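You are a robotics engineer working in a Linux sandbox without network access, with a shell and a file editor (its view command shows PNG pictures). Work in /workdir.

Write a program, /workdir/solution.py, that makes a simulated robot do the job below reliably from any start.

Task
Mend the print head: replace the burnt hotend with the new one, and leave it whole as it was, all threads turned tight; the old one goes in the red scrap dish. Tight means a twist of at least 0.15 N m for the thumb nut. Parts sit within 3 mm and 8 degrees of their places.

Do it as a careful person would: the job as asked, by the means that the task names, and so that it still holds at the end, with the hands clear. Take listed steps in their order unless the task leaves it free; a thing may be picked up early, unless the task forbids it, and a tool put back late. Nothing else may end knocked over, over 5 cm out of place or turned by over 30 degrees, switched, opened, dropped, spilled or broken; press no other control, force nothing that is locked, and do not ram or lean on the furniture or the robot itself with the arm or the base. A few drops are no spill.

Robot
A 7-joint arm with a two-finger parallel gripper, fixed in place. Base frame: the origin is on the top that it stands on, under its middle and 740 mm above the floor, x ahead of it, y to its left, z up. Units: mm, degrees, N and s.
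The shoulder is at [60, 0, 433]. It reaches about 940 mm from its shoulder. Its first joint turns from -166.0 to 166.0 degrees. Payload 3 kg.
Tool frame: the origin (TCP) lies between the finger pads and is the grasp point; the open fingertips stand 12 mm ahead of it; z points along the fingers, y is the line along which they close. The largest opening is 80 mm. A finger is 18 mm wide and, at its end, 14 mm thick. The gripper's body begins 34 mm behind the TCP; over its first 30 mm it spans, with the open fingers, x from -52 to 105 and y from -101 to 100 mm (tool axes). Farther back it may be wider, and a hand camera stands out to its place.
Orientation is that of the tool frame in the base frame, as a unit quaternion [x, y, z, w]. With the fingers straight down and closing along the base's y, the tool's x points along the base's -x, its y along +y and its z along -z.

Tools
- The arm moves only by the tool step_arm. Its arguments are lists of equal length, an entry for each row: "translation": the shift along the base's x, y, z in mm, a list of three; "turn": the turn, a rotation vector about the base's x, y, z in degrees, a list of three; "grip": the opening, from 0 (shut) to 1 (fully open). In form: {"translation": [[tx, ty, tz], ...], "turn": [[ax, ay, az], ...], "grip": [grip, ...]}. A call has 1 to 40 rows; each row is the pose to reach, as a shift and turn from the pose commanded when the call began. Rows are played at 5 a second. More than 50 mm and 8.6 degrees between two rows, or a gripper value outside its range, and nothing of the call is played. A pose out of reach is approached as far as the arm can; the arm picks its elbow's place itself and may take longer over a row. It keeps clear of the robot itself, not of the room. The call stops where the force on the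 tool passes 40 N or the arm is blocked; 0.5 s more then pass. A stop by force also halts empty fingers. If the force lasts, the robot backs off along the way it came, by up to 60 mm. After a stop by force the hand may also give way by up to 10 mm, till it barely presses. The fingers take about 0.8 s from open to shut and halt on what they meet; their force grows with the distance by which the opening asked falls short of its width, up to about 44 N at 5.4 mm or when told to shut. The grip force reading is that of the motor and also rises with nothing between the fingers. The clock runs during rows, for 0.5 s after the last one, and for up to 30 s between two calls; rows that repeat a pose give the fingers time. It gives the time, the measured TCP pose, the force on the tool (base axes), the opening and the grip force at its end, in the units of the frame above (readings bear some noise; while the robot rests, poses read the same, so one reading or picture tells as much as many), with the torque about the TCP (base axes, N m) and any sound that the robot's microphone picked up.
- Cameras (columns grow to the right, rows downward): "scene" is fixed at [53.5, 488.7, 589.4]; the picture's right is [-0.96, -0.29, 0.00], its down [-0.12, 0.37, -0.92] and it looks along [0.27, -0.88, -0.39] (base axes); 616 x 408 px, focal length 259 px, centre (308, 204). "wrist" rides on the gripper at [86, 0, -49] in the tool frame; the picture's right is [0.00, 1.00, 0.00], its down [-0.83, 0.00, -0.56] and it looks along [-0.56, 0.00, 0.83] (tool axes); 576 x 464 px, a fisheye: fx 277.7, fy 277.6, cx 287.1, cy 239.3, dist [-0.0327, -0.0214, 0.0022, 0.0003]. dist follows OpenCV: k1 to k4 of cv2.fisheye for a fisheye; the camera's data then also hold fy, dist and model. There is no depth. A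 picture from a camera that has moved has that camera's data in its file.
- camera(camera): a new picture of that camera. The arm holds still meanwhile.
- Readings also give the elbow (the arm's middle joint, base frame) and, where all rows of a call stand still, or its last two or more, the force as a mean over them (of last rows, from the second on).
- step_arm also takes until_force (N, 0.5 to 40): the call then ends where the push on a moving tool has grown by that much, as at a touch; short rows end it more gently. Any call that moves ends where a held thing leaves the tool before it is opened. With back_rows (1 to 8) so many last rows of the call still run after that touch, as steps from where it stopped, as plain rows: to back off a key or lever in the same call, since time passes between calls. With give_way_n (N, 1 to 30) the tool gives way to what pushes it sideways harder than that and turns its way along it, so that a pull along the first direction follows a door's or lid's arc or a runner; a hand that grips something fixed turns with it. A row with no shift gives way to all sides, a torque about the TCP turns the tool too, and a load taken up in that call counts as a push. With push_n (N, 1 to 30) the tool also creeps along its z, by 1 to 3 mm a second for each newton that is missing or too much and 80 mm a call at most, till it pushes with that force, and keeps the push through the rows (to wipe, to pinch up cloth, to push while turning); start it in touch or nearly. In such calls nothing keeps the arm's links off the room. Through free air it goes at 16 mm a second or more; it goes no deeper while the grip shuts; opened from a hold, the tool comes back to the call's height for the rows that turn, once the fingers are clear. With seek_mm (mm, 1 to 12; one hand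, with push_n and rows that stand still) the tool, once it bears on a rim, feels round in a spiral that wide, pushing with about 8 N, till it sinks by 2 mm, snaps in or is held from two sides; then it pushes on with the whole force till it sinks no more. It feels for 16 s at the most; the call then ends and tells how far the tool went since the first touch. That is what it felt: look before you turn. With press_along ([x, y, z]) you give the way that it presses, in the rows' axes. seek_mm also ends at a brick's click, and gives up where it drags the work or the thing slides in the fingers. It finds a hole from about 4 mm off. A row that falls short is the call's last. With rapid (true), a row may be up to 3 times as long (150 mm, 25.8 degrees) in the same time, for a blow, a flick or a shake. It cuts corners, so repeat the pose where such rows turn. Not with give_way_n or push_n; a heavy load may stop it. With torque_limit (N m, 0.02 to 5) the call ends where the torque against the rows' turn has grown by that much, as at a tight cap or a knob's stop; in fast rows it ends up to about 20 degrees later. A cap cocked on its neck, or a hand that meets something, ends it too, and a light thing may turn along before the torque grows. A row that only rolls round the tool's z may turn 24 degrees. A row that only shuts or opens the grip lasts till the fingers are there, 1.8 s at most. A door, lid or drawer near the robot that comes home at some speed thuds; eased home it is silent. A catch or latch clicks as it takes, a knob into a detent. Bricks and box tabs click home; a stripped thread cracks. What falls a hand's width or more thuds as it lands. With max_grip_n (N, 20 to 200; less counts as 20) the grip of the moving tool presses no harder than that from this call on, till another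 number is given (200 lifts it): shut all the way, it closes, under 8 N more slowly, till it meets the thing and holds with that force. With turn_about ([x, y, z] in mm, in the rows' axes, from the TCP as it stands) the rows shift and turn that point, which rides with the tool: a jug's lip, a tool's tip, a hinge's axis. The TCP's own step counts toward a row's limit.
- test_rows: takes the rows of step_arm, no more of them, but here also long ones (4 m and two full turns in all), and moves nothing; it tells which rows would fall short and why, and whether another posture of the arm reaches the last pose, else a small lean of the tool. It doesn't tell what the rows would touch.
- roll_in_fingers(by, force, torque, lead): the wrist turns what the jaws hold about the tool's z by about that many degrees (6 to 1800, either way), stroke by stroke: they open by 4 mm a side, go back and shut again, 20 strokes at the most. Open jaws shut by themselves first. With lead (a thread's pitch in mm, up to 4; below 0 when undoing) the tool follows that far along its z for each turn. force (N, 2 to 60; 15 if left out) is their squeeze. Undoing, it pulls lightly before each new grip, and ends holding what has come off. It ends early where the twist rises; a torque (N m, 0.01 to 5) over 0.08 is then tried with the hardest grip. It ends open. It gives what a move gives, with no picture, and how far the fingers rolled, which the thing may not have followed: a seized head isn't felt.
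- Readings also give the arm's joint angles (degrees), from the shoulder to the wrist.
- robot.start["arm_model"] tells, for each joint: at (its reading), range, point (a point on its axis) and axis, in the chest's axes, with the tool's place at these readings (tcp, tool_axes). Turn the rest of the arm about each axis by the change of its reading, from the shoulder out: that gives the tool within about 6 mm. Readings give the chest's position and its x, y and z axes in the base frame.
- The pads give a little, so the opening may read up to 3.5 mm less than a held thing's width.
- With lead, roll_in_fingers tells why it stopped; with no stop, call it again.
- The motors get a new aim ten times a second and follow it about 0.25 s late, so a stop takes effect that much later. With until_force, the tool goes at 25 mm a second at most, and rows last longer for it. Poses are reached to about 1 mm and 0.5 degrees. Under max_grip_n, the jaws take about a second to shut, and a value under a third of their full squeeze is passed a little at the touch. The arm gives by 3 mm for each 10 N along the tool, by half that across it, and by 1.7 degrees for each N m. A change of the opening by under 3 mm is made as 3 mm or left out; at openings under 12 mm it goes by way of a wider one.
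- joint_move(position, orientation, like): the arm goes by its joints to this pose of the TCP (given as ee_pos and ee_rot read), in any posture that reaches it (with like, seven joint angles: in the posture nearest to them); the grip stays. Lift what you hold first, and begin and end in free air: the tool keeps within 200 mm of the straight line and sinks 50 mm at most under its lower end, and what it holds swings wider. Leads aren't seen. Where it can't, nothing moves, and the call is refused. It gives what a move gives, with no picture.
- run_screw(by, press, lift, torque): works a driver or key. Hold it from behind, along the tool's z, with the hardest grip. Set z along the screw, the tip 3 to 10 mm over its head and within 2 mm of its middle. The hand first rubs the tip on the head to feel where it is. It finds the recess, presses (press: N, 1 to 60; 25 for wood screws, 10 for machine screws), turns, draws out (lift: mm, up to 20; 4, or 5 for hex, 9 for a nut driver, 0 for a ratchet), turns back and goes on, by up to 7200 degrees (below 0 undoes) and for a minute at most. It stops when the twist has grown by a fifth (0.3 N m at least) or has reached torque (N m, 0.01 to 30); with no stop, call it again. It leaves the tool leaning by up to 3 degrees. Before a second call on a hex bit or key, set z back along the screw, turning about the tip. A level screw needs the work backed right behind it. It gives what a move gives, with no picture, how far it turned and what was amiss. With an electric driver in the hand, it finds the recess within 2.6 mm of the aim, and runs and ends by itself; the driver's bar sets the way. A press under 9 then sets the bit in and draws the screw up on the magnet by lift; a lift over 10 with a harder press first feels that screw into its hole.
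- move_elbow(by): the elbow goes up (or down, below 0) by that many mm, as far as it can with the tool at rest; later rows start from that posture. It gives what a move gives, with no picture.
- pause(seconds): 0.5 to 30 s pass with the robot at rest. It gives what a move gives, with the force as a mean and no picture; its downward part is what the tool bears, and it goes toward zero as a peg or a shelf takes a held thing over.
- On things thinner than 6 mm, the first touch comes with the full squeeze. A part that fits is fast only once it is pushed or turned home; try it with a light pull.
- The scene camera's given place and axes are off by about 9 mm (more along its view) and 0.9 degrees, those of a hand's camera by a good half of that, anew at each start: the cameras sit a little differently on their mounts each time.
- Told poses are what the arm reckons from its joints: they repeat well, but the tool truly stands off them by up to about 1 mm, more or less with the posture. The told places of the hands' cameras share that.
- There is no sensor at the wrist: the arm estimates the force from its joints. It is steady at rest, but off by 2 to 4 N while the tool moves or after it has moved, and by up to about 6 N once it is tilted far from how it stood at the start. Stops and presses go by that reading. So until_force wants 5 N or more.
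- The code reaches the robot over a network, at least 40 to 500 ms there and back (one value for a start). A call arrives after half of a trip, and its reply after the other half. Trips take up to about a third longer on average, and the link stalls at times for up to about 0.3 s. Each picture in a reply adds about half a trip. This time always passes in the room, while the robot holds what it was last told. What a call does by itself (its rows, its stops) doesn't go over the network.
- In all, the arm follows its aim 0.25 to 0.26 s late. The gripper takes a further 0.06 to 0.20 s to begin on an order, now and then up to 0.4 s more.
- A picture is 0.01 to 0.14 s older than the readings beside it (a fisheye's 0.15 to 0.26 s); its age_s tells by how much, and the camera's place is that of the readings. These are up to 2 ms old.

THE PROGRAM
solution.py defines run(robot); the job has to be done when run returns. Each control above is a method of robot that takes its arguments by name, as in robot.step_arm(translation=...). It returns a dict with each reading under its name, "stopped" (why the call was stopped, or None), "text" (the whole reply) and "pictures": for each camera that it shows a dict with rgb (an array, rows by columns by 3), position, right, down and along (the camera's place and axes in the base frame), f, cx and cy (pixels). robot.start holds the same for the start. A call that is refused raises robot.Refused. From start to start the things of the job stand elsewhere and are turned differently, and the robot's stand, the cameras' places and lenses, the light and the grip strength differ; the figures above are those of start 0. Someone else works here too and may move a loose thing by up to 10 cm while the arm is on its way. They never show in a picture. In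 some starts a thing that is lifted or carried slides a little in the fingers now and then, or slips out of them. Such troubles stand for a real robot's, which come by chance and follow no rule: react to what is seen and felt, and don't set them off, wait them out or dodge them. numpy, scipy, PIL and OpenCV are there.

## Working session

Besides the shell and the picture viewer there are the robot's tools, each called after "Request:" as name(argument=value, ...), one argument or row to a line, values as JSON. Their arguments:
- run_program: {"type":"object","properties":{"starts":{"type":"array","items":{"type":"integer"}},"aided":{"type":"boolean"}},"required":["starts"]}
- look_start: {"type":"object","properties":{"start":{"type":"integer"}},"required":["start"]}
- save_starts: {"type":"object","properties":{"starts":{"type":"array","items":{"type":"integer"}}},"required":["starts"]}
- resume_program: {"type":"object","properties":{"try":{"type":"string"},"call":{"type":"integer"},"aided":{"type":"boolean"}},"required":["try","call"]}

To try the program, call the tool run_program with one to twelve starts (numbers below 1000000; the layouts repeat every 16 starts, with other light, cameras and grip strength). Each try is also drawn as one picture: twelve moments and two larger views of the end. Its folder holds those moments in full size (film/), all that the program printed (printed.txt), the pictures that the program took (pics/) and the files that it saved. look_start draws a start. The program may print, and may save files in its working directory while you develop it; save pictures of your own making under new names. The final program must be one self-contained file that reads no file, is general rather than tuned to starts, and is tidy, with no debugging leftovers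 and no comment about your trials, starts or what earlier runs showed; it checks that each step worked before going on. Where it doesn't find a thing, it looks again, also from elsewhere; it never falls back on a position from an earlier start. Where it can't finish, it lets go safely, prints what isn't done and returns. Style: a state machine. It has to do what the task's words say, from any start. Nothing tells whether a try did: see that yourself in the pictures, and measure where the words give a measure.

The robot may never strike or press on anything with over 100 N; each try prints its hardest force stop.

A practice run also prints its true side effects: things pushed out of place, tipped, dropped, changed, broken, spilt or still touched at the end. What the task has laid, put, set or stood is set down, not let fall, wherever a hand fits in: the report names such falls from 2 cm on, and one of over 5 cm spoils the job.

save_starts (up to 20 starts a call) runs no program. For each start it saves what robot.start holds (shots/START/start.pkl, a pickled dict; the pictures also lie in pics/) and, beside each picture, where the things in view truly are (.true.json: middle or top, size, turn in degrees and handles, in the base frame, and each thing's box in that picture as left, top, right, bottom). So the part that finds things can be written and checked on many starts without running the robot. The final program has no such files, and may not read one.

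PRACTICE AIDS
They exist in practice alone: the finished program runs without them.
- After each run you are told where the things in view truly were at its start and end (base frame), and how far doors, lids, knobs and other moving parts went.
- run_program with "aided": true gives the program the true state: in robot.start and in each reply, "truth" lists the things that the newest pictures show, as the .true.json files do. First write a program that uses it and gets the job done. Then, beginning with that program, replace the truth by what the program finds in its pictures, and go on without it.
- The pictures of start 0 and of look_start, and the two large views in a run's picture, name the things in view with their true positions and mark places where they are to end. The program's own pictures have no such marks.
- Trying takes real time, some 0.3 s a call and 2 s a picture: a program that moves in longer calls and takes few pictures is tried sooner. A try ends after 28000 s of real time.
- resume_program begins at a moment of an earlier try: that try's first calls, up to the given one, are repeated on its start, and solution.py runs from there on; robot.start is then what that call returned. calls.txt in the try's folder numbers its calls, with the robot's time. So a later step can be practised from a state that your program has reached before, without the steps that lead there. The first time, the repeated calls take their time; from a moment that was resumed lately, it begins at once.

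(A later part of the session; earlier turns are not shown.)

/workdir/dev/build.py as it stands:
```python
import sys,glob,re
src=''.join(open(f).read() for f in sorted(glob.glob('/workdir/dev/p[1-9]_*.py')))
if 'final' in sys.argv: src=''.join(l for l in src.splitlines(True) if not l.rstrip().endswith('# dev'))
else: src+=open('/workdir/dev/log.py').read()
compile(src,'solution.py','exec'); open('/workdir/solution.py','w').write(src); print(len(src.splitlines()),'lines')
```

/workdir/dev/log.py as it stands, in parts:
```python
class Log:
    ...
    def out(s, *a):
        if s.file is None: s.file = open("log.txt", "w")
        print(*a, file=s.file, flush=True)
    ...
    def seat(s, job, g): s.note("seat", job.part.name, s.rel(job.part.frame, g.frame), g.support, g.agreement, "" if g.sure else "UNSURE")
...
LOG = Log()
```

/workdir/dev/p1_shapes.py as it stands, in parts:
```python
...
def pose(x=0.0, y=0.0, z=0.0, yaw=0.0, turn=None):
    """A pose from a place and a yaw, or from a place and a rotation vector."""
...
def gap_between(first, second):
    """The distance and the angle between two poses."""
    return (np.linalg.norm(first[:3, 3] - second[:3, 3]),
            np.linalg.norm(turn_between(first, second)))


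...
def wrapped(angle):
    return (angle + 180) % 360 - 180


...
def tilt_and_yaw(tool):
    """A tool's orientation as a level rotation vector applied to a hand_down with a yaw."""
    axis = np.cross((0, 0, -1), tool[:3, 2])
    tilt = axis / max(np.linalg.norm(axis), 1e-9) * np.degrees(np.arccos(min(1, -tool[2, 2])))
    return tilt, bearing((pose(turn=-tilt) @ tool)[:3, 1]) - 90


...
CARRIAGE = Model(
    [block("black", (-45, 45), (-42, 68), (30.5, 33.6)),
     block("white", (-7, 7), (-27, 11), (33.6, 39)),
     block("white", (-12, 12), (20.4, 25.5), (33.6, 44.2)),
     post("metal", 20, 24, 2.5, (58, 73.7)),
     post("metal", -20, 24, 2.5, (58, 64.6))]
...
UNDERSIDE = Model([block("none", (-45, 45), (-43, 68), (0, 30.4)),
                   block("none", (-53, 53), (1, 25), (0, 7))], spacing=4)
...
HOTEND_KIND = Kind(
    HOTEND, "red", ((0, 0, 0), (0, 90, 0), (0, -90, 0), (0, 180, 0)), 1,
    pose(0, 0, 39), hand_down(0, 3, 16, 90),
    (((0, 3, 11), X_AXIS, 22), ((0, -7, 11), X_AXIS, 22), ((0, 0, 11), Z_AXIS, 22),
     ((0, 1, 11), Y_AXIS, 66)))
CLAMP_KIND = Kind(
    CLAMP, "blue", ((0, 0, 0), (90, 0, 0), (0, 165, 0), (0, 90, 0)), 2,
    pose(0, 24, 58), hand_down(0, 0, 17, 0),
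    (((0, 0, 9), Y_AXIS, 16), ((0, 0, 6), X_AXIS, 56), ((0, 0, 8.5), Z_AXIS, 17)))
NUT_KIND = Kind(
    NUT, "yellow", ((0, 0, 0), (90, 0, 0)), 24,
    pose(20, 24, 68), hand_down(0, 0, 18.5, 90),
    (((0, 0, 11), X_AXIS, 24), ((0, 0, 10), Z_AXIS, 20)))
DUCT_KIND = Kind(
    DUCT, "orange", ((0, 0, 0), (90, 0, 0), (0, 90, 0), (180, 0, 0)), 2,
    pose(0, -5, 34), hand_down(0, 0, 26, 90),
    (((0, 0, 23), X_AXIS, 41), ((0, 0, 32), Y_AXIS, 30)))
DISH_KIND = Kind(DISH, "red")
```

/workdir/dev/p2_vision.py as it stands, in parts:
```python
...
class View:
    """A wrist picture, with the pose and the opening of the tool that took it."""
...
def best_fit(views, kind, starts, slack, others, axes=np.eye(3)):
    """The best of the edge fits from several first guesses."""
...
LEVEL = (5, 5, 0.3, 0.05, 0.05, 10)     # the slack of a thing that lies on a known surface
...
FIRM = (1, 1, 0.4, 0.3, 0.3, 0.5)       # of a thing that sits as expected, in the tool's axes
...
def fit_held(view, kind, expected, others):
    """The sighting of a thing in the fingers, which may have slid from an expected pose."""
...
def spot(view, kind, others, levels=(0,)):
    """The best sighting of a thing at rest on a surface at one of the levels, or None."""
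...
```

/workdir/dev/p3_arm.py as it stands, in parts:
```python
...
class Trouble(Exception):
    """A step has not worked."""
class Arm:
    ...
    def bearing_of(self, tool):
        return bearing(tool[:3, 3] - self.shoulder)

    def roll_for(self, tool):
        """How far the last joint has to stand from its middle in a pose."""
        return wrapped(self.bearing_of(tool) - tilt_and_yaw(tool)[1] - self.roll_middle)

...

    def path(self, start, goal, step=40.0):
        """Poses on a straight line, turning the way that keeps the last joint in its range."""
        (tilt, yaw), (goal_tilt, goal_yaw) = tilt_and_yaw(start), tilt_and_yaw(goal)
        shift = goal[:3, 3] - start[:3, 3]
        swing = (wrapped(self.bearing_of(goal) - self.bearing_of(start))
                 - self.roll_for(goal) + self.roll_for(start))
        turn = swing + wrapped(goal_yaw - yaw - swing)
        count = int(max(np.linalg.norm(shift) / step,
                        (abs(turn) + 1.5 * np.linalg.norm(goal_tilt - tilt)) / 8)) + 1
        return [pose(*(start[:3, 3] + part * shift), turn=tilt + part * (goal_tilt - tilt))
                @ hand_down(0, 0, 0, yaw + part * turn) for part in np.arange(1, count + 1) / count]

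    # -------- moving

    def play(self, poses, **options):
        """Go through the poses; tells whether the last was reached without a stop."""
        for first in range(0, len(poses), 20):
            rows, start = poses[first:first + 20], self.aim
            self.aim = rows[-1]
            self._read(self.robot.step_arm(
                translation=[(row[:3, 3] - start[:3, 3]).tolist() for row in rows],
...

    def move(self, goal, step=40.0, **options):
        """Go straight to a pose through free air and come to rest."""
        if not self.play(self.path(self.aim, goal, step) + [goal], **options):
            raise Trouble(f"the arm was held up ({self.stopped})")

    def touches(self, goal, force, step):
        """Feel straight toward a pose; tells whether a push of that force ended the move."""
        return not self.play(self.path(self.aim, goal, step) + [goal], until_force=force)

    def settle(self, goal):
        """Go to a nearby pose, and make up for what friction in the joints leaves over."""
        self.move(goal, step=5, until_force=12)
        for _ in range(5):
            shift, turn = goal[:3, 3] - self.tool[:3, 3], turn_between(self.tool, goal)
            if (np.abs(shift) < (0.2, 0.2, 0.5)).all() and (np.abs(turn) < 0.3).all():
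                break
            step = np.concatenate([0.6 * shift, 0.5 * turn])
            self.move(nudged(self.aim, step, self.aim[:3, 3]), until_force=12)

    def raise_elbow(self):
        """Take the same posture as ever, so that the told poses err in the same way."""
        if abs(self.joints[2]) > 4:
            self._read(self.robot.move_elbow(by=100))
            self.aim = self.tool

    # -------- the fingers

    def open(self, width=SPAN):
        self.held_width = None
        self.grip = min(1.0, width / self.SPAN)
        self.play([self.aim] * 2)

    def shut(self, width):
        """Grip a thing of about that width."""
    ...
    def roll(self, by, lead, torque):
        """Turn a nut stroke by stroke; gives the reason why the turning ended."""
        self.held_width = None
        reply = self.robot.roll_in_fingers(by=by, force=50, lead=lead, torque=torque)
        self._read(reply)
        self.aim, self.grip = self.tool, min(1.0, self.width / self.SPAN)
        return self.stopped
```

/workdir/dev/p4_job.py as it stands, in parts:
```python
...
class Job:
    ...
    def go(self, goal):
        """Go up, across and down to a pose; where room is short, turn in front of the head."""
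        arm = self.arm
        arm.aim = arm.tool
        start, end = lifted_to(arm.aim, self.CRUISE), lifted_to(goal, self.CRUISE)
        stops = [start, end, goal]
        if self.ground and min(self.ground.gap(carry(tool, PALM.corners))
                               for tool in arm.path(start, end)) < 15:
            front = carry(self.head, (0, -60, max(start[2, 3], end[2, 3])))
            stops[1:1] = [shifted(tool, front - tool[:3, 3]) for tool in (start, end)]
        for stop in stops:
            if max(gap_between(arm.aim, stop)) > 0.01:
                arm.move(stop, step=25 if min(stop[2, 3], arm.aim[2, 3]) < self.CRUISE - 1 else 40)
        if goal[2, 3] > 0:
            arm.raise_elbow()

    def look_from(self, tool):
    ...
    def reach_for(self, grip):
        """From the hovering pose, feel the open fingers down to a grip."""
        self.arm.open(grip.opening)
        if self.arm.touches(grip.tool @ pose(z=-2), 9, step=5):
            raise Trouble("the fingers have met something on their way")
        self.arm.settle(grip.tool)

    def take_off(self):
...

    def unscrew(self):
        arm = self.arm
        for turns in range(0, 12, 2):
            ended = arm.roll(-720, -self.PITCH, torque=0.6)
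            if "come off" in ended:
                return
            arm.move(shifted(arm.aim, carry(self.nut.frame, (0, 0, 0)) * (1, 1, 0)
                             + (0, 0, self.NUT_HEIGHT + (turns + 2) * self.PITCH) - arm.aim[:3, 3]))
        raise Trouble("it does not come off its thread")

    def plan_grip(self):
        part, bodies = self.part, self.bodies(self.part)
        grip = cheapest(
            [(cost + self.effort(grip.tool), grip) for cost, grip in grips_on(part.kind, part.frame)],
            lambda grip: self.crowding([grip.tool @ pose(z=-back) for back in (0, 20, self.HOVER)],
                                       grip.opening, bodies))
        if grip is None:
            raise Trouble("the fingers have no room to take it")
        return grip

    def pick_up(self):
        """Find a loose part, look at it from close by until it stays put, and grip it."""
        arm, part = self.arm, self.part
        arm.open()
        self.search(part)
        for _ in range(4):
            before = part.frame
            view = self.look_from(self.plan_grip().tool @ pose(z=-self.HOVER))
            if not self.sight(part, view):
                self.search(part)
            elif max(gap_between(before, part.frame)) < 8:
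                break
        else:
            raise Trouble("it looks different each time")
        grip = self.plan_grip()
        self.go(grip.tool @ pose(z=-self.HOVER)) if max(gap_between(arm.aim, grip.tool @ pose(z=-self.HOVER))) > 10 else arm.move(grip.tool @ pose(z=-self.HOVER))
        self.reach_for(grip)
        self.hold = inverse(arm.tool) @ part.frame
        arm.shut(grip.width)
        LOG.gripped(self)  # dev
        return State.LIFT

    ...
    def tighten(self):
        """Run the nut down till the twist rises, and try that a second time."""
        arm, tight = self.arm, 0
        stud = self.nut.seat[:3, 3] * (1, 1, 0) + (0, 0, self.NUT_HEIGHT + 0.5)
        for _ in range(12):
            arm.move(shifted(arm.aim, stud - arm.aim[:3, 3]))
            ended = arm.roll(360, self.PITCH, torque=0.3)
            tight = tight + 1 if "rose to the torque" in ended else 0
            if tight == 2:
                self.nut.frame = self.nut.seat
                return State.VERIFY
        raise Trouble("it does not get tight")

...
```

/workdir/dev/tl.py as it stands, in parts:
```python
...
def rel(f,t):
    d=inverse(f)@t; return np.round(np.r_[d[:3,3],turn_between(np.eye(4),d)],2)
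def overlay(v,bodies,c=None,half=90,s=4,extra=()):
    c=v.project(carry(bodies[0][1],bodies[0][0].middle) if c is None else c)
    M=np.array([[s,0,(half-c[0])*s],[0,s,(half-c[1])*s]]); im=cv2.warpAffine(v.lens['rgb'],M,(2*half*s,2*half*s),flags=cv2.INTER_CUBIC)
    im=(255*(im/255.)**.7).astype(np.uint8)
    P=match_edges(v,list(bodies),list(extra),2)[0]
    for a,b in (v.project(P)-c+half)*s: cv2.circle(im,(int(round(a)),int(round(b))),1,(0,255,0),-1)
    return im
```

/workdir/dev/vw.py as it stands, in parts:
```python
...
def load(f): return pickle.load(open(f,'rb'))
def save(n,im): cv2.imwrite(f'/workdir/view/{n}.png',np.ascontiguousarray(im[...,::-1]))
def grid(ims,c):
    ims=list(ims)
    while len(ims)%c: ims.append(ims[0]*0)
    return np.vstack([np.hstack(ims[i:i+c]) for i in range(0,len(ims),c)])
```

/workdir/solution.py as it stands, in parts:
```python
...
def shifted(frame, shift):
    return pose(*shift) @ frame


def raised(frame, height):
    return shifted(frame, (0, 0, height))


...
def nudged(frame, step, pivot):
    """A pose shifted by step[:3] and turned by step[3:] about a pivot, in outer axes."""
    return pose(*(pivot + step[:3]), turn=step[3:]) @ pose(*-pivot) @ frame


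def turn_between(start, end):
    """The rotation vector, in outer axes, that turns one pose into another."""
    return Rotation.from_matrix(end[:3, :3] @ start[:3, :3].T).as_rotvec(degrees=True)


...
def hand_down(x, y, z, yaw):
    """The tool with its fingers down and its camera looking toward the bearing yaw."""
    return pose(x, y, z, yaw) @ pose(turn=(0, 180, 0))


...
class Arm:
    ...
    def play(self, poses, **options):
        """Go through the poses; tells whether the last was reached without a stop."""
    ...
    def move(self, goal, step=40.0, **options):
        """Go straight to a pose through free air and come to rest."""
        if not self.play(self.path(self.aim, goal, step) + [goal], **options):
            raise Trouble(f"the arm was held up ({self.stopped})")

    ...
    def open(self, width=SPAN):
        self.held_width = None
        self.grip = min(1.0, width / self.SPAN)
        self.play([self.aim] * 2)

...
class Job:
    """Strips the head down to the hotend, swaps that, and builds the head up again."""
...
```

Request:
run_program(
  starts=[14],
  aided=true,
)

```text
start 14: the program ran to its end; ended at 293 s after 74 calls; force stops 1, the hardest at 53 N; side effects: ph nut is still touched; picture: runs/022_start14/film.png
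truly, at the start (base frame, mm): new hotend middle [241.0, 370.0, 11.0], turned -80.0 degrees; hotend clamp middle [450.0, 268.0, 67.0], turned 0.0 degrees; thumb nut middle [470.0, 268.0, 78.0], turned 0.0 degrees; fan duct middle [450.0, 239.0, 55.0], turned 0.0 degrees; burnt hotend middle [450.0, 244.0, 50.0], turned 0.0 degrees; red scrap dish inside top [617.0, 251.0, 4.0], turned -17.0 degrees; leaflet middle [514.0, 559.0, 133.0], turned 7.0 degrees; red scrap dish middle [617.0, 251.0, 14.0], turned -17.0 degrees
truly, at the end (base frame, mm): hotend clamp middle [450.0, 268.0, 67.0], turned 0.0 degrees; thumb nut middle [454.0, 243.0, 71.0], turned -159.0 degrees; fan duct middle [450.0, 124.0, 21.0], turned -15.0 degrees; burnt hotend middle [450.0, 244.0, 50.0], turned 0.0 degrees; red scrap dish inside top [617.0, 251.0, 4.0], turned -17.0 degrees; red scrap dish middle [617.0, 251.0, 14.0], turned -17.0 degrees; leaflet middle [514.0, 559.0, 133.0], turned 7.0 degrees; stepper motor middle [830.0, 107.0, 31.0], turned -10.0 degrees
thumb nut, park: the arm was held up (stopped in row 5: the force on the tool passed its limit at 53 N (the readings are from after the stop); the commanded pose is now the measured one)
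Not done: the burnt hotend is on its seat.
Not done: the new hotend is lying loose.
Not done: the thumb nut is lying loose.
Not done: the fan duct is lying loose.
```

```bash
cd /workdir; cut -c1-200 runs/022_start14/log.txt
```

```text
        . 0 0.0 [344.1 262.7 295.3] yaw 0 J3 1.2 J7 42.4 F [ 0.1  0.  -0.1] w 80.1 
find_head  call 0 t 0.0
        . 1 1.3 [343.8 262.7 340.3] yaw 0 J3 1.4 J7 42.3 F [0.2 2.1 0. ] w 80.1 
        . 2 2.4 [343.8 262.8 340.1] yaw 0 J3 1.4 J7 42.3 F [ 0.3  2.1 -0.2] w 80.1 
        . 3 4.5 [331.6 250.8 340.3] yaw 43 J3 -5.0 J7 1.9 F [0.4 1.6 0.1] w 80.1 
        . 4 5.6 [331.7 250.8 340.3] yaw 43 J3 -5.0 J7 2.0 F [0.6 1.8 0.3] w 80.1 
      pic 0 call 5
measure_head  call 5 t 5.6
        . 6 8.3 [  0.2 -69.4 259.5] yaw -270 J3 -22.3 J7 -65.5 F [-1.6  0.5  2.2] w 80.1 
        . 7 9.3 [  0.3 -69.5 259.4] yaw -270 J3 -22.3 J7 -65.4 F [-1.1  0.3  2.1] w 80.1 
      pic 1 call 8
        . 9 11.5 [ -1.   -9.9 179.7] yaw -270 J3 -16.7 J7 -67.8 F [ 0.5  1.  -1. ] w 80.1 
        . 10 12.5 [ -0.8 -10.2 179.9] yaw -270 J3 -16.7 J7 -67.9 F [ 0.7  1.1 -0.8] w 80.1 
      pic 2 call 11
        . 12 15.6 [ 15.8  -4.7 130.4] yaw 20 J3 -22.6 J7 -12.7 F [0.9 2.7 0.5] w 80.1 
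        . 13 16.8 [ 15.2  -4.8 118.4] yaw 20 J3 -20.6 J7 -14.0 F [0.  1.8 1.7] w 80.1 
        . 14 18.0 [ 16.   -5.3 118.3] yaw 20 J3 -13.3 J7 -6.2 F [ 0.1  0.9 -0.9] w 80.1 
      pic 3 call 15
        . 16 19.5 [ 15.3  -5.2 130.2] yaw 20 J3 -14.7 J7 -5.3 F [-0.9  1.3 -0.4] w 80.1 
        . 17 22.3 [ -0.7  10.8 130.1] yaw 90 J3 -1.4 J7 -56.8 F [0.7 0.2 1.1] w 80.1 
        . 18 23.4 [ -0.9  10.5 118. ] yaw 90 J3 -1.2 J7 -56.8 F [ 0.   2.3 -0.1] w 80.1 
      pic 4 call 19
        . 20 24.9 [ -1.3  10.3 129.9] yaw 90 J3 -1.3 J7 -56.6 F [ 0.8  1.2 -0.1] w 80.1 
        . 21 27.6 [-14.4  -4.9 130.5] yaw -200 J3 11.3 J7 -113.7 F [1.  1.1 0.3] w 80.1 
        . 22 28.7 [-15.2  -5.4 117.6] yaw -200 J3 9.8 J7 -112.5 F [1.  1.6 0.2] w 80.1 
        . 23 29.8 [-15.2  -5.5 117.7] yaw -200 J3 9.9 J7 -112.5 F [1.1 1.3 0.4] w 80.1 
      pic 5 call 24
    head [450.29 243.59   0.    -0.    -0.    -0.2 ] mount [-2.86 -3.82 -0.24  0.36  0.44  0.56] [0.66 0.65 0.57 0.68 0.56]
survey  call 24 t 29.8
    sight scrap dish [166.    10.27  -0.14   0.01   0.   163.04] 0.36 0.94 
    sight new hotend [-210.08  127.46    0.02    0.      0.    -80.97] 0.51 0.8 
choose  call 24 t 29.8
take_off fan duct call 24 t 29.8
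        . 25 35.6 [-14.6   4.  130.3] yaw -199 J3 11.5 J7 -113.4 F [0.5 0.8 0.3] w 80.1 
        . 26 38.4 [  0.4  -5.  130.1] yaw 90 J3 -1.4 J7 -60.4 F [-0.5  1.2  1.6] w 80.1 
        . 27 39.7 [ 0.5 -4.4 89.9] yaw 90 J3 -0.6 J7 -60.4 F [0.7 1.7 0.9] w 80.1 
        . 28 41.5 [ 0.5 -4.5 90. ] yaw 90 J3 -0.6 J7 -60.4 F [1.  1.8 1. ] w 57.1 
        . 29 43.6 [ 0.7 -4.6 62.4] yaw 90 J3 -0.3 J7 -60.4 F [0.5 1.  1.5] w 57.1 
        . 30 44.7 [ 0.4 -4.6 60.5] yaw 90 J3 -0.2 J7 -60.4 F [-0.1  1.2  1.2] w 57.1 
        . 31 45.8 [ 0.4 -4.6 60.5] yaw 90 J3 -0.2 J7 -60.4 F [0.  1.4 1. ] w 57.1 
        . 32 47.0 [-0.3 -5.1 59.2] yaw 90 J3 -0.2 J7 -60.4 F [0.1 1.6 0.8] w 57.1 
        . 33 48.1 [-0.4 -5.  59.8] yaw 90 J3 -0.8 J7 -60.0 F [0.  0.5 2.1] w 57.1 
        . 34 49.2 [-0.4 -5.1 59.8] yaw 90 J3 -0.8 J7 -60.0 F [0.3 0.7 2.2] w 57.1 
        . 35 50.4 [ 0.6 -4.7 61. ] yaw 90 J3 -0.8 J7 -60.0 F [0.6 0.6 1.7] w 57.1 
      pic 6 call 36
    seat fan duct [ 0.1  -0.2  -0.57  0.22 -0.06  0.12] 0.55 0.72 
        . 37 53.0 [ 0.1 -4.8 60.8] yaw -270 J3 -0.7 J7 -60.2 F [0.7 0.1 0.8] w 40.6 
    gripped fan duct [ 0.23  0.18  0.8  -0.08 -0.24  0.28] 40.6 [0.7 0.1 0.8]
lift fan duct call 37 t 53.0
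        . 38 54.9 [ 0.8 -4.6 80.5] yaw -270 J3 -0.9 J7 -60.0 F [ 0.7  2.3 -0.2] w 40.9 
        . 39 56.2 [  0.3  -5.1 130.2] yaw -270 J3 -1.3 J7 -59.4 F [ 0.8  1.3 -0.8] w 40.9 
park fan duct call 39 t 56.2
        . 40 58.2 [   0.5 -120.1  129.9] yaw 75 J3 -1.9 J7 -62.0 F [0.6 2.1 0.6] w 40.9 
      pic 7 call 41
        . 42 59.8 [   0.5 -119.7  129.8] yaw 75 J3 -1.8 J7 -62.0 F [0.5 2.2 0.5] w 40.9 
        . 43 61.0 [  -0.3 -119.8  130.4] yaw 75 J3 -3.0 J7 -61.0 F [0.6 2.3 0.4] w 40.9 
        . 44 62.7 [  -0.1 -119.7   51.2] yaw 75 J3 0.0 J7 -61.5 F [-0.8 -0.2  0.6] w 40.9 
        . 45 66.4 [   0.  -119.6   26.7] yaw 75 J3 0.3 J7 -61.3 F [0.7 1.3 0.7] w 40.9 stopped in row 15: the force on the tool changed by as much as was asked; the commanded po
    down [   0.09 -119.67    0.7    -0.16   -0.16  -15.  ]
        . 46 67.8 [   0.  -119.6   26.6] yaw 75 J3 0.3 J7 -61.3 F [0.8 1.2 0.6] w 52.9 
        . 47 69.6 [  -0.7 -119.9   56.2] yaw 75 J3 -0.1 J7 -61.0 F [-0.2  2.  -0.8] w 52.9 
choose fan duct call 47 t 69.6
take_off thumb nut call 47 t 69.6
        . 48 71.1 [  -0.9 -119.6  130.7] yaw 75 J3 -2.2 J7 -59.8 F [ 0.3  0.6 -1.4] w 52.9 
        . 49 72.8 [ 20.4  25.  130.2] yaw -270 J3 1.4 J7 -55.5 F [ 0.4  0.8 -0.3] w 52.9 
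        . 50 74.0 [ 20.6  24.7 122.3] yaw -270 J3 1.4 J7 -55.4 F [-0.2  0.   0.2] w 52.9 
        . 51 75.3 [ 20.6  24.7 122.2] yaw -270 J3 1.4 J7 -55.4 F [-0.3  0.1  0.2] w 40.0 
        . 52 77.4 [20.2 24.6 94.4] yaw -270 J3 1.2 J7 -55.1 F [0.8 0.3 0.3] w 40.0 
        . 53 78.5 [20.4 24.6 92.6] yaw -270 J3 1.2 J7 -55.1 F [0.4 0.8 0.7] w 40.0 
        . 54 79.7 [20.3 24.4 91.7] yaw -270 J3 1.1 J7 -55.0 F [0.2 0.9 0.8] w 40.0 
        . 55 80.8 [19.7 24.  91.9] yaw -270 J3 1.1 J7 -54.9 F [0.1 0.8 0.5] w 40.0 
        . 56 81.9 [19.7 24.1 91.9] yaw -270 J3 1.2 J7 -55.0 F [-0.4  0.7 -0.2] w 40.0 
        . 57 83.0 [19.8 24.1 92. ] yaw -270 J3 1.2 J7 -55.0 F [-0.2  0.7 -0.3] w 40.0 
        . 58 84.1 [20.  23.5 92. ] yaw -270 J3 0.3 J7 -54.4 F [-1.4  1.  -0.5] w 40.0 
      pic 8 call 59
    seat thumb nut [ 0.25 -0.81  0.13  0.15  0.02  0.01] 0.47 0.78 
        . 60 137.3 [19.8 23.4 93.6] yaw -90 J3 37.8 J7 -191.9 F [-0.1  1.1 -0.4] w 36.4  fingers rolled: -720.0
        . 61 138.4 [19.8 23.4 93.6] yaw -90 J3 37.8 J7 -191.9 F [-0.2  1.1 -0.2] w 36.4 
        . 62 200.1 [20.1 24.  94.7] yaw -90 J3 41.5 J7 -191.9 F [1.4 0.6 0.4] w 36.1  fingers rolled: -720.0
        . 63 201.2 [20.1 24.  94.7] yaw -90 J3 41.5 J7 -191.9 F [1.3 1.1 0.5] w 36.1 
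        . 64 262.6 [19.9 23.7 96.8] yaw -90 J3 43.0 J7 -191.9 F [-1.1  1.5  1.1] w 36.1  fingers rolled: -720.0
        . 65 263.7 [19.9 23.7 96.8] yaw -90 J3 43.0 J7 -191.9 F [-1.   1.2  1. ] w 36.1 
        . 66 281.3 [ 20.   23.8 101.7] yaw -90 J3 43.5 J7 -192.1 F [ 0.6  1.5 -0.6] w 23.2 it has come off its thread and is still held fingers rolled: -180.0
        . 67 283.1 [ 20.   23.8 101.7] yaw -90 J3 43.5 J7 -192.1 F [ 0.4  1.4 -0.7] w 23.2 
    gripped thumb nut [ -0.01  -0.25   9.7    0.13   0.13 179.72] 23.2 [ 0.4  1.4 -0.7]
lift thumb nut call 67 t 283.1
        . 68 285.2 [ 20.   23.7 122.1] yaw -90 J3 46.4 J7 -194.0 F [-0.1  0.9  0.3] w 23.2 
        . 69 286.4 [ 19.6  23.7 130. ] yaw -90 J3 47.7 J7 -194.8 F [-0.1  0.4  0.1] w 23.2 
park thumb nut call 69 t 286.4
        . 70 288.4 [  3.8  -0.6 131. ] yaw -67 J3 71.2 J7 -208.9 F [-0.7  1.2 -0.2] w 23.2 
        . 71 289.5 [  3.5  -0.3 130.6] yaw -67 J3 70.5 J7 -208.9 F [-0.6  1.6 -1. ] w 23.2 
      pic 9 call 72
        . 73 290.9 [  3.5  -0.2 130.6] yaw -67 J3 70.5 J7 -208.9 F [-0.4  1.6 -1.3] w 23.2 
        . 74 292.4 [ 4.3 -0.3 81.5] yaw -68 J3 63.5 J7 -207.1 F [-0.3  0.8  0.9] w 23.2 stopped in row 5: the force on the tool passed its limit at 53 N (the readings are from af
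TROUBLE <run_path>.Trouble: the arm was held up (stopped in row 5: the force on the tool passed its limit at 53 N (the readings are from after the stop); the commanded pose is now the measured one)
recover thumb nut call 74 t 292.4
```

View /workdir/runs/022_start14/film.png

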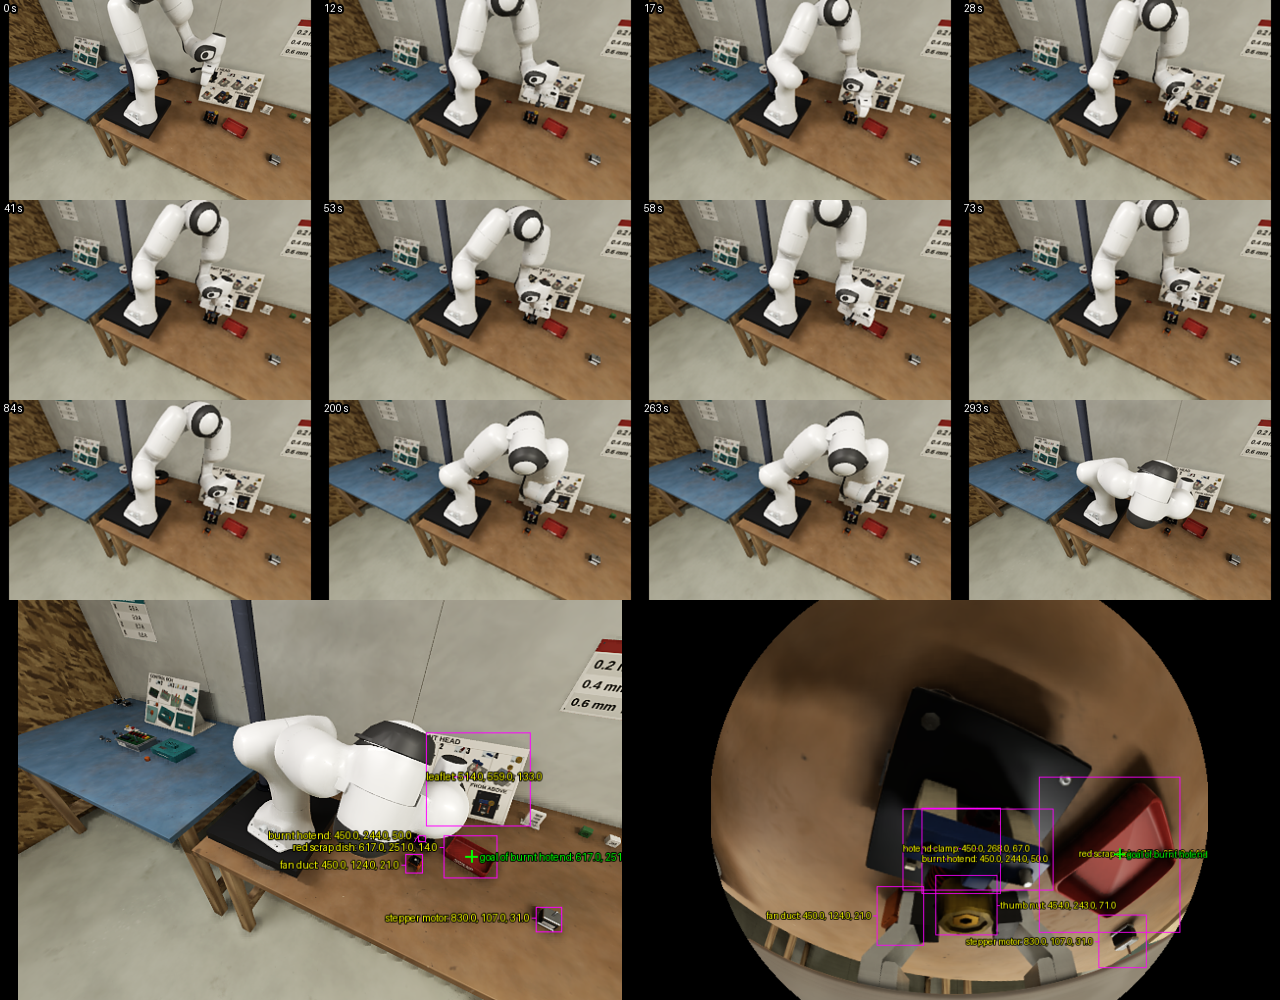

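```bash
cd /workdir/dev; cat > ex.py <<'E'
import sys,glob
src=''.join(open(f).read() for f in sorted(glob.glob('/workdir/dev/p[1-9]_*.py')))+open('/workdir/dev/log.py').read()+open(sys.argv[1]).read()
compile(src,'solution.py','exec'); open('/workdir/solution.py','w').write(src)
E
cat > e20.py <<'E'

def run(robot):
    job=Job(robot); LOG.job=job; a=job.arm; rng=np.random.default_rng(0)
    base=hand_down(450,150,90,90); a.move(raised(base,100)); a.move(base)
    def err(g): return np.r_[(a.tool-g)[:3,3],turn_between(g,a.tool)].round(2)
    for name,R,n,per,zr in (('none',0,0,1,0),('1.2/12/4',1.2,12,4,0),('1.5/15/5z',1.5,15,5,1),('1.0/18/6z',1.0,18,6,1),('2/18/4.5z',2,18,4.5,.7)):
        for k in range(3):
            g=shifted(base,np.r_[rng.uniform(-15,15,2),0]); a.move(raised(g,20)); a.move(g,step=5); out=[err(g)[:3]]
            for it in range(2):
                c=a.aim if it==0 else nudged(a.aim,-np.r_[err(g)[:3],0,0,0],g[:3,3])
                rows=[shifted(c,R*(1-i/n)*np.array([np.cos(2*np.pi*i/per),np.sin(2*np.pi*i/per),zr*np.sin(2*np.pi*i/per*.7+1)])) for i in range(n)]
                a.play(rows+[c,c]); out.append(err(g))
            g2=raised(g,-6); a.move(raised(a.aim,-6),step=1); out.append(err(g2)[:3])
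            print(name,*out)
E
python ex.py e20.py
```

```text
(no output)
```

Request:
run_program(
  starts=[14],
  aided=true,
)

```text
start 14: the program ran to its end; ended at 196 s after 77 calls; force stops 0; side effects: none; picture: runs/023_start14/film.png
truly, at the start (base frame, mm): new hotend middle [241.0, 370.0, 11.0], turned -80.0 degrees; hotend clamp middle [450.0, 268.0, 67.0], turned 0.0 degrees; thumb nut middle [470.0, 268.0, 78.0], turned 0.0 degrees; fan duct middle [450.0, 239.0, 55.0], turned 0.0 degrees; burnt hotend middle [450.0, 244.0, 50.0], turned 0.0 degrees; red scrap dish inside top [617.0, 251.0, 4.0], turned -17.0 degrees; leaflet middle [514.0, 559.0, 133.0], turned 7.0 degrees; red scrap dish middle [617.0, 251.0, 14.0], turned -17.0 degrees
truly, at the end (base frame, mm): new hotend middle [241.0, 370.0, 11.0], turned -80.0 degrees; hotend clamp middle [450.0, 268.0, 67.0], turned 0.0 degrees; thumb nut middle [470.0, 268.0, 78.0], turned 0.0 degrees; fan duct middle [450.0, 239.0, 55.0], turned 0.0 degrees; burnt hotend middle [450.0, 244.0, 50.0], turned 0.0 degrees; red scrap dish inside top [617.0, 251.0, 4.0], turned -17.0 degrees; red scrap dish middle [617.0, 251.0, 14.0], turned -17.0 degrees; stepper motor middle [830.0, 107.0, 31.0], turned -10.0 degrees; leaflet middle [514.0, 559.0, 133.0], turned 7.0 degrees
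none [0.09 0.11 0.1 ] [ 0.19  0.11  0.1   0.16  0.   -0.16] [ 0.19  0.11  0.1   0.16  0.   -0.16] [-0.21  0.01  0.1 ]
none [ 0.07  0.   -0.1 ] [ 0.17  0.1   0.    0.16  0.   -0.16] [ 0.07  0.1   0.    0.16  0.   -0.16] [-0.13  0.2   0.2 ]
none [0.   0.22 0.1 ] [ 0.    0.32  0.2   0.16  0.   -0.16] [ 0.1  -0.58  0.3   0.16  0.   -0.16] [ 0.1  -0.28 -0.5 ]
1.2/12/4 [-0.4   0.12 -0.1 ] [-0.4   0.22 -0.2   0.16  0.   -0.16] [ 0.3   0.02  0.2   0.16  0.   -0.16] [ 0.3  -0.18  0.4 ]
1.2/12/4 [-0.61 -0.25  0.  ] [-0.51 -0.35 -0.1   0.16  0.   -0.16] [ 0.19  0.65 -0.3   0.16  0.   -0.16] [0.69 0.45 0.7 ]
1.2/12/4 [ 0.02 -0.18  0.  ] [-0.38 -0.28 -0.1   0.16  0.   -0.16] [ 0.22 -0.18 -0.3   0.16  0.   -0.16] [0.22 0.02 0.3 ]
1.5/15/5z [-0.02 -0.11  0.  ] [-0.12 -0.11 -0.3   0.16  0.   -0.16] [ 0.28  0.59 -0.1   0.16  0.   -0.16] [0.68 0.09 0.5 ]
1.5/15/5z [-0.29 -0.27  0.3 ] [-0.59 -0.17 -0.2   0.16  0.   -0.16] [ 0.61  0.73  0.2   0.16  0.   -0.16] [0.41 0.33 0.3 ]
1.5/15/5z [-0.2   0.36 -0.1 ] [ 0.2   0.36 -0.1   0.16  0.   -0.16] [-0.8  -0.44 -0.1   0.16  0.   -0.16] [-0.4  -0.34  0.3 ]
1.0/18/6z [-0.19  0.12  0.  ] [-0.09 -0.28  0.2   0.16  0.   -0.16] [-0.09  0.22 -0.1   0.16  0.   -0.16] [-0.09  0.22 -0.2 ]
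1.0/18/6z [ 0.25 -0.13  0.3 ] [ 0.25  0.27 -0.5   0.16  0.   -0.16] [ 0.05 -0.23  0.4   0.16  0.   -0.16] [-0.25  0.17  0.2 ]
1.0/18/6z [0.28 0.18 0.3 ] [-0.62  0.28 -0.3   0.16  0.   -0.16] [ 0.68 -0.32  0.3   0.16  0.   -0.16] [0.68 0.28 0.7 ]
2/18/4.5z [0.04 0.29 0.1 ] [-0.26  0.19 -0.2   0.16  0.   -0.16] [ 0.14 -0.11  0.5   0.16  0.   -0.16] [0.14 0.29 0.5 ]
2/18/4.5z [ 0.08 -0.13 -0.1 ] [-0.22 -0.03  0.1   0.16  0.   -0.16] [ 0.08 -0.03 -0.1   0.16  0.   -0.16] [-0.02 -0.33  0.2 ]
2/18/4.5z [ 0.03 -0.01  0.3 ] [-0.17 -0.01  0.2   0.16  0.   -0.16] [ 0.33 -0.01 -0.7   0.16  0.   -0.16] [0.43 0.29 0.3 ]
```

```bash
cd /workdir/dev; python - <<'E'
s=open('p3_arm.py').read()
a=s.index('    def path('); b=s.index('    # -------- moving')
s=s[:a]+'''    def with_roll(self, tool, roll):
        """The pose turned about the vertical, so that the last joint stands that far from its middle."""
        return nudged(tool, np.array([0, 0, 0, 0, 0, self.roll_for(tool) - roll]), tool[:3, 3])

    def path(self, start, goal, step=40.0, unwind=False):
        """Poses on a straight line; with unwind, they turn the way that the last joint allows."""
        (tilt, yaw), (goal_tilt, goal_yaw) = tilt_and_yaw(start), tilt_and_yaw(goal)
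        shift, turn = goal[:3, 3] - start[:3, 3], 0
        if unwind:
            turn = (wrapped(self.bearing_of(goal) - self.bearing_of(start))
                    + self.joints[-1] - self.roll_middle - self.roll_for(goal))
        turn += wrapped(goal_yaw - yaw - turn)
        count = int(max(np.linalg.norm(shift) / step,
                        (abs(turn) + 1.5 * np.linalg.norm(goal_tilt - tilt)) / 8)) + 1
        return [pose(*(start[:3, 3] + part * shift), turn=tilt + part * (goal_tilt - tilt))
                @ hand_down(0, 0, 0, yaw + part * turn) for part in np.arange(1, count + 1) / count]

'''+s[b:]
a=s.index('    def move('); b=s.index('    # -------- the fingers')
s=s[:a]+'''    def move(self, goal, step=40.0, **options):
        """Go straight to a pose and come to rest."""
        self._follow(self.path(self.aim, goal, step), **options)

    def travel(self, goal, step=40.0):
        """Like move, through free air, where the arm's place shows what it is aiming at."""
        self._follow(self.path(self.aim, goal, step, unwind=True))
        step = np.concatenate([(self.tool - self.aim)[:3, 3], turn_between(self.aim, self.tool)])
        self.aim = nudged(self.aim, 0.3 * step, self.aim[:3, 3])

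    def _follow(self, path, **options):
        if not self.play(path + path[-1:], **options):
            raise Trouble(f"the arm was held up ({self.stopped})")
        if max(gap_between(self.tool, self.aim)) > 13:
            self.aim = self.tool
            raise Trouble("the arm has fallen short")

    def touches(self, goal, force, step):
        """Feel straight toward a pose; tells whether a push of that force ended the move."""
        return not self.play(self.path(self.aim, goal, step) + [goal], until_force=force)

    def settle(self, goal):
        """Go to a nearby pose, and make up for what friction in the joints leaves over."""
        self.move(goal, step=5, until_force=12)
        for _ in range(3):
            shift, turn = (goal - self.tool)[:3, 3], turn_between(self.tool, goal)
            if (np.abs(shift) < (0.3, 0.3, 0.6)).all() and (np.abs(turn) < 0.4).all():
                break
            step = np.concatenate([0.6 * shift, 0.5 * turn])
            self.move(nudged(self.aim, step, self.aim[:3, 3]), until_force=12)

'''+s[b:]
open('p3_arm.py','w').write(s)

s=open('p4_job.py').read()
s=s.replace('''        arm.aim = arm.tool
        start, end''','''        start, end''').replace('arm.path(start, end))','arm.path(start, end, unwind=True))')
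s=s.replace('''            if max(gap_between(arm.aim, stop)) > 0.01:
                arm.move(stop, step=25 if min(stop[2, 3], arm.aim[2, 3]) < self.CRUISE - 1 else 40)
        if goal[2, 3] > 0:
            arm.raise_elbow()
''','''            if max(gap_between(arm.aim, stop)) > 0.5:
                arm.travel(stop, step=25 if min(stop[2, 3], arm.aim[2, 3]) < self.CRUISE - 1 else 40)
''')
s=s.replace('''        stops = [start, end, goal]
''','''        if max(gap_between(start, end)) < 8:
            start = end = goal
        stops = [start, end, goal]
''')
s=s.replace('''        self.go(grip.tool @ pose(z=-self.HOVER)) if max(gap_between(arm.aim, grip.tool @ pose(z=-self.HOVER))) > 10 else arm.move(grip.tool @ pose(z=-self.HOVER))
''','''        self.go(grip.tool @ pose(z=-self.HOVER))
''')
s=s.replace('''        if self.arm.touches(grip.tool @ pose(z=-2), 9, step=5):
            raise Trouble("the fingers have met something on their way")
        self.arm.settle(grip.tool)
''','''        if self.arm.touches(grip.tool, 9, step=5):
            raise Trouble("the fingers have met something on their way")
''')
a=s.index('    def unscrew('); b=s.index('    def plan_grip(')
s=s[:a]+'''    def roll_nut(self, turns, height, torque):
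        """Turn the nut clockwise, or back, in strokes about the middle of the wrist's range."""
        arm = self.arm
        tool = hand_down(*self.nut.seat[:2, 3], height, 0)
        arm.travel(arm.with_roll(tool, -90 * np.sign(turns)))
        return arm.roll(360 * turns, self.PITCH * np.sign(turns), torque)

    def unscrew(self):
        for done in range(0, 12, 2):
            if "come off" in self.roll_nut(-2, self.NUT_HEIGHT + min(done, 4) * self.PITCH, 0.6):
                return
        raise Trouble("it does not come off its thread")

'''+s[b:]
s=s.replace('''        arm, tight = self.arm, 0
        stud = self.nut.seat[:3, 3] * (1, 1, 0) + (0, 0, self.NUT_HEIGHT + 0.5)
        for _ in range(12):
            arm.move(shifted(arm.aim, stud - arm.aim[:3, 3]))
            ended = arm.roll(360, self.PITCH, torque=0.3)
''','''        tight = 0
        for _ in range(12):
            ended = self.roll_nut(1, self.NUT_HEIGHT + 0.5, 0.3)
''')
open('p4_job.py','w').write(s)
E
python build.py
```

```text
1621 lines
```

Request:
run_program(
  starts=[14],
  aided=true,
)

```text
start 14: the program ran to its end; ended at 371 s after 113 calls; force stops 0; side effects: ph hotend is still touched; picture: runs/024_start14/film.png
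truly, at the start (base frame, mm): new hotend middle [241.0, 370.0, 11.0], turned -80.0 degrees; hotend clamp middle [450.0, 268.0, 67.0], turned 0.0 degrees; thumb nut middle [470.0, 268.0, 78.0], turned 0.0 degrees; fan duct middle [450.0, 239.0, 55.0], turned 0.0 degrees; burnt hotend middle [450.0, 244.0, 50.0], turned 0.0 degrees; red scrap dish inside top [617.0, 251.0, 4.0], turned -17.0 degrees; leaflet middle [514.0, 559.0, 133.0], turned 7.0 degrees; red scrap dish middle [617.0, 251.0, 14.0], turned -17.0 degrees
truly, at the end (base frame, mm): new hotend middle [290.0, 103.0, 23.0], turned 0.0 degrees; hotend clamp middle [530.0, 124.0, 9.0], turned 15.0 degrees; thumb nut middle [369.0, 123.0, 10.0], turned 59.0 degrees; fan duct middle [450.0, 124.0, 21.0], turned -15.0 degrees; burnt hotend middle [616.0, 253.0, 15.0], turned 0.0 degrees; red scrap dish inside top [617.0, 252.0, 4.0], turned -17.0 degrees; red scrap dish middle [617.0, 252.0, 14.0], turned -17.0 degrees
new hotend, park: it has not come down where it should
Not done: the new hotend is lying loose.
Not done: the clamp is lying loose.
Not done: the thumb nut is lying loose.
Not done: the fan duct is lying loose.
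```

```bash
cd /workdir; grep -v '^      pic' runs/024_start14/log.txt | grep -v '^        \.' | cut -c1-220; grep rolled runs/024_start14/log.txt | cut -c1-200
```

```text
find_head  call 0 t 0.0
measure_head  call 4 t 4.5
    head [450.25 243.54   0.    -0.    -0.    -0.18] mount [-2.92 -3.58 -0.37  0.44  0.47  0.56] [0.66 0.66 0.56 0.69 0.55]
survey  call 19 t 24.2
    sight scrap dish [165.79  10.29  -0.14   0.01   0.   163.11] 0.37 0.94 
    sight new hotend [-209.94  127.87    0.01    0.      0.    -79.95] 0.52 0.79 
choose  call 19 t 24.2
take_off fan duct call 19 t 24.2
    seat fan duct [ 0.02 -0.08 -0.26  0.11 -0.1   0.3 ] 0.58 0.7 
    gripped fan duct [0.09 0.26 0.3  0.   0.16 0.18] 40.6 [0.8 1.5 0.6]
lift fan duct call 26 t 39.6
park fan duct call 28 t 43.0
    down [   0.31 -119.51    0.09   -0.16    0.    -15.03]
choose fan duct call 34 t 53.7
take_off thumb nut call 34 t 53.7
    seat thumb nut [ 0.48 -0.75  0.05  0.13  0.03  0.  ] 0.49 0.79 
    gripped thumb nut [  0.28  -1.12   8.3   -0.38   0.12 178.07] 22.7 [0.2 2.1 1.4]
lift thumb nut call 52 t 252.2
park thumb nut call 54 t 255.4
    down [ -80.27 -119.99   -1.71    0.      0.    -45.15]
choose thumb nut call 61 t 272.0
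take_off clamp call 61 t 272.0
    seat clamp [-0.14  0.07 -0.16  0.01 -0.03  0.22] 0.67 0.91 
    gripped clamp [ 0.28  0.46 -0.4   0.    0.    0.06] 15.4 [-1.5  1.1 -0.1]
lift clamp call 68 t 283.1
park clamp call 70 t 286.6
    down [  80.2  -119.43   -0.51   -0.11    0.12   15.35]
choose clamp call 76 t 297.7
take_off burnt hotend call 76 t 297.7
    gripped burnt hotend [ 0.31 -0.21  0.11 -0.24  0.08 -0.15] 20.7 [0.7 1.2 0.7]
lift burnt hotend call 82 t 309.5
discard burnt hotend call 84 t 313.2
    sight scrap dish [165.98  10.63  -0.47  -0.     0.   162.63] 0.39 0.94 
    sight scrap dish [166.84   7.4    0.4    0.01   0.   -17.07] 0.44 0.96 
    down [166.21   8.78   4.2    0.     0.    -0.15]
choose burnt hotend call 92 t 328.1
pick_up new hotend call 92 t 328.1
    sight new hotend [-209.34  126.87   -0.12    0.      0.    -79.99] 0.7 0.88 
    sight new hotend [-201.73  127.99    0.03    0.      0.    -79.56] 0.55 0.72 
    gripped new hotend [ 0.04  0.    0.1  -0.   -0.    0.57] 20.4 [ 0.   1.4 -0.1]
lift new hotend call 103 t 352.4
insert new hotend call 105 t 356.3
    firm [-0.7  -3.86  0.16  0.01 -0.01  0.22] 0.56 0.44 slid [ -0.27  10.34  -3.7  -12.52   0.59   2.26] 0.51 0.82
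    held new hotend [ -0.27  10.34  -3.7  -12.52   0.59   2.26] vs usual [ -0.1    9.61  -3.4  -12.61   0.8    2.56] 0.51 0.82 
park new hotend call 108 t 360.8
TROUBLE <run_path>.Trouble: it has not come down where it should
recover new hotend call 113 t 370.6
        . 42 117.7 [20.1 23.9 92.9] yaw -192 J3 21.6 J7 -106.0 F [ 0.6  2.3 -1. ] w 35.8  fingers rolled: -720.0
        . 45 175.8 [20.6 23.7 95.4] yaw -192 J3 26.6 J7 -100.8 F [0.4 1.2 0.2] w 35.8  fingers rolled: -720.0
        . 48 234.2 [20.1 23.7 97.4] yaw -192 J3 27.8 J7 -98.6 F [-0.8  0.6  0.8] w 35.8  fingers rolled: -720.0
        . 51 250.5 [ 20.2  22.8 100.3] yaw -92 J3 42.4 J7 -190.3 F [0.1 2.1 1.6] w 22.7 it has come off its thread and is still held fingers rolled: -280.0
```

```bash
cd /workdir/dev; cat >> tl.py <<'E'
import os
KINDS={'burnt hotend':HOTEND_KIND,'new hotend':HOTEND_KIND,'clamp':CLAMP_KIND,'thumb nut':NUT_KIND,'fan duct':DUCT_KIND,'scrap dish':DISH_KIND}
class Run:
    def __init__(s,name):
        s.d=glob.glob(f'/workdir/runs/{name}*')[0] if not os.path.isdir(f'/workdir/runs/{name}') else f'/workdir/runs/{name}'; s.ev=load(s.d+'/events.pkl')
        s.files=sorted(glob.glob(s.d+'/pics/*_wrist.png'),key=lambda f:int(os.path.basename(f).split('_')[0]))[-len(s.ev):]
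    def view(s,i):
        e=s.ev[i]; return View(dict(e['lens'],rgb=cv2.imread(s.files[i])[...,::-1].copy()),e['tool'],e['width'],e['mount'])
    def bodies(s,i,without=None):
        e=s.ev[i]; return [(CARRIAGE,e['head']),(UNDERSIDE,e['head'])]+[(KINDS[n].model,t[0]) for n,t in e['things'].items() if n!=without and t[0] is not None]
    def list(s):
        for i,e in enumerate(s.ev): print(i,e['call'],os.path.basename(s.files[i]),e['state'],e['part'],e['width'])
E
cat > g.py <<'E'
from tl import *
r=Run('024'); r.list(); H=r.ev[-1]['head']; K=HOTEND_KIND
f=r.ev[15]['things']['new hotend'][0]
v=r.view(15); g=spot(v,K,r.bodies(15,'new hotend')); b=best_fit([v],K,[f],LEVEL,[]); print(rel(f,g.frame),g,rel(f,b.frame),b.support,b.agreement)
w=r.view(16); e=w.tool@r.ev[16]['hold']; h=fit_held(w,K,e,r.bodies(16,'new hotend')); t=best_fit([w],K,[e@pose(0,-7.6,0)],FIRM,[],w.tool[:3,:3]); print(rel(e,t.frame),t.support,t.agreement)
save('a',grid([overlay(v,[(K.model,g.frame)],half=70),overlay(v,[(K.model,b.frame)],half=70),overlay(w,[(K.model,h.frame)],half=70),overlay(w,[(K.model,t.frame)],half=70)],2))
E
python g.py
```

```text
0 4 004_wrist.png find_head None 80.1
1 6 007_wrist.png measure_head None 80.1
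2 8 009_wrist.png measure_head None 80.1
3 11 013_wrist.png measure_head None 80.1
4 15 018_wrist.png measure_head None 80.1
5 19 023_wrist.png measure_head None 80.1
6 25 031_wrist.png take_off fan duct 57.1
7 30 037_wrist.png park fan duct 40.9
8 40 050_wrist.png take_off thumb nut 40.0
9 57 073_wrist.png park thumb nut 22.7
10 67 085_wrist.png take_off clamp 31.9
11 72 090_wrist.png park clamp 15.4
12 86 106_wrist.png discard burnt hotend 20.7
13 88 108_wrist.png discard burnt hotend 20.7
14 96 117_wrist.png pick_up new hotend 79.8
15 99 120_wrist.png pick_up new hotend 79.8
16 108 130_wrist.png insert new hotend 20.4
17 111 134_wrist.png park new hotend 20.4
[ 0.22  7.68  0.15 -0.   -0.    0.43] Sighting(frame=array([[  0.18,   0.98,  -0.  , 248.92],
       [ -0.98,   0.18,   0.  , 372.16],
       [  0.  ,   0.  ,   1.  ,   0.01],
       [  0.  ,   0.  ,   0.  ,   1.  ]]), support=np.float64(0.5462419298150643), agreement=np.float64(0.7228762328985047)) [ 0.27  0.44 -0.02  0.    0.    0.26] 0.7596350015601271 0.6479328531730278
[-0.8  -6.46 -0.4  -0.02  0.09  0.01] 0.7174954113978729 0.4054878551522847
```

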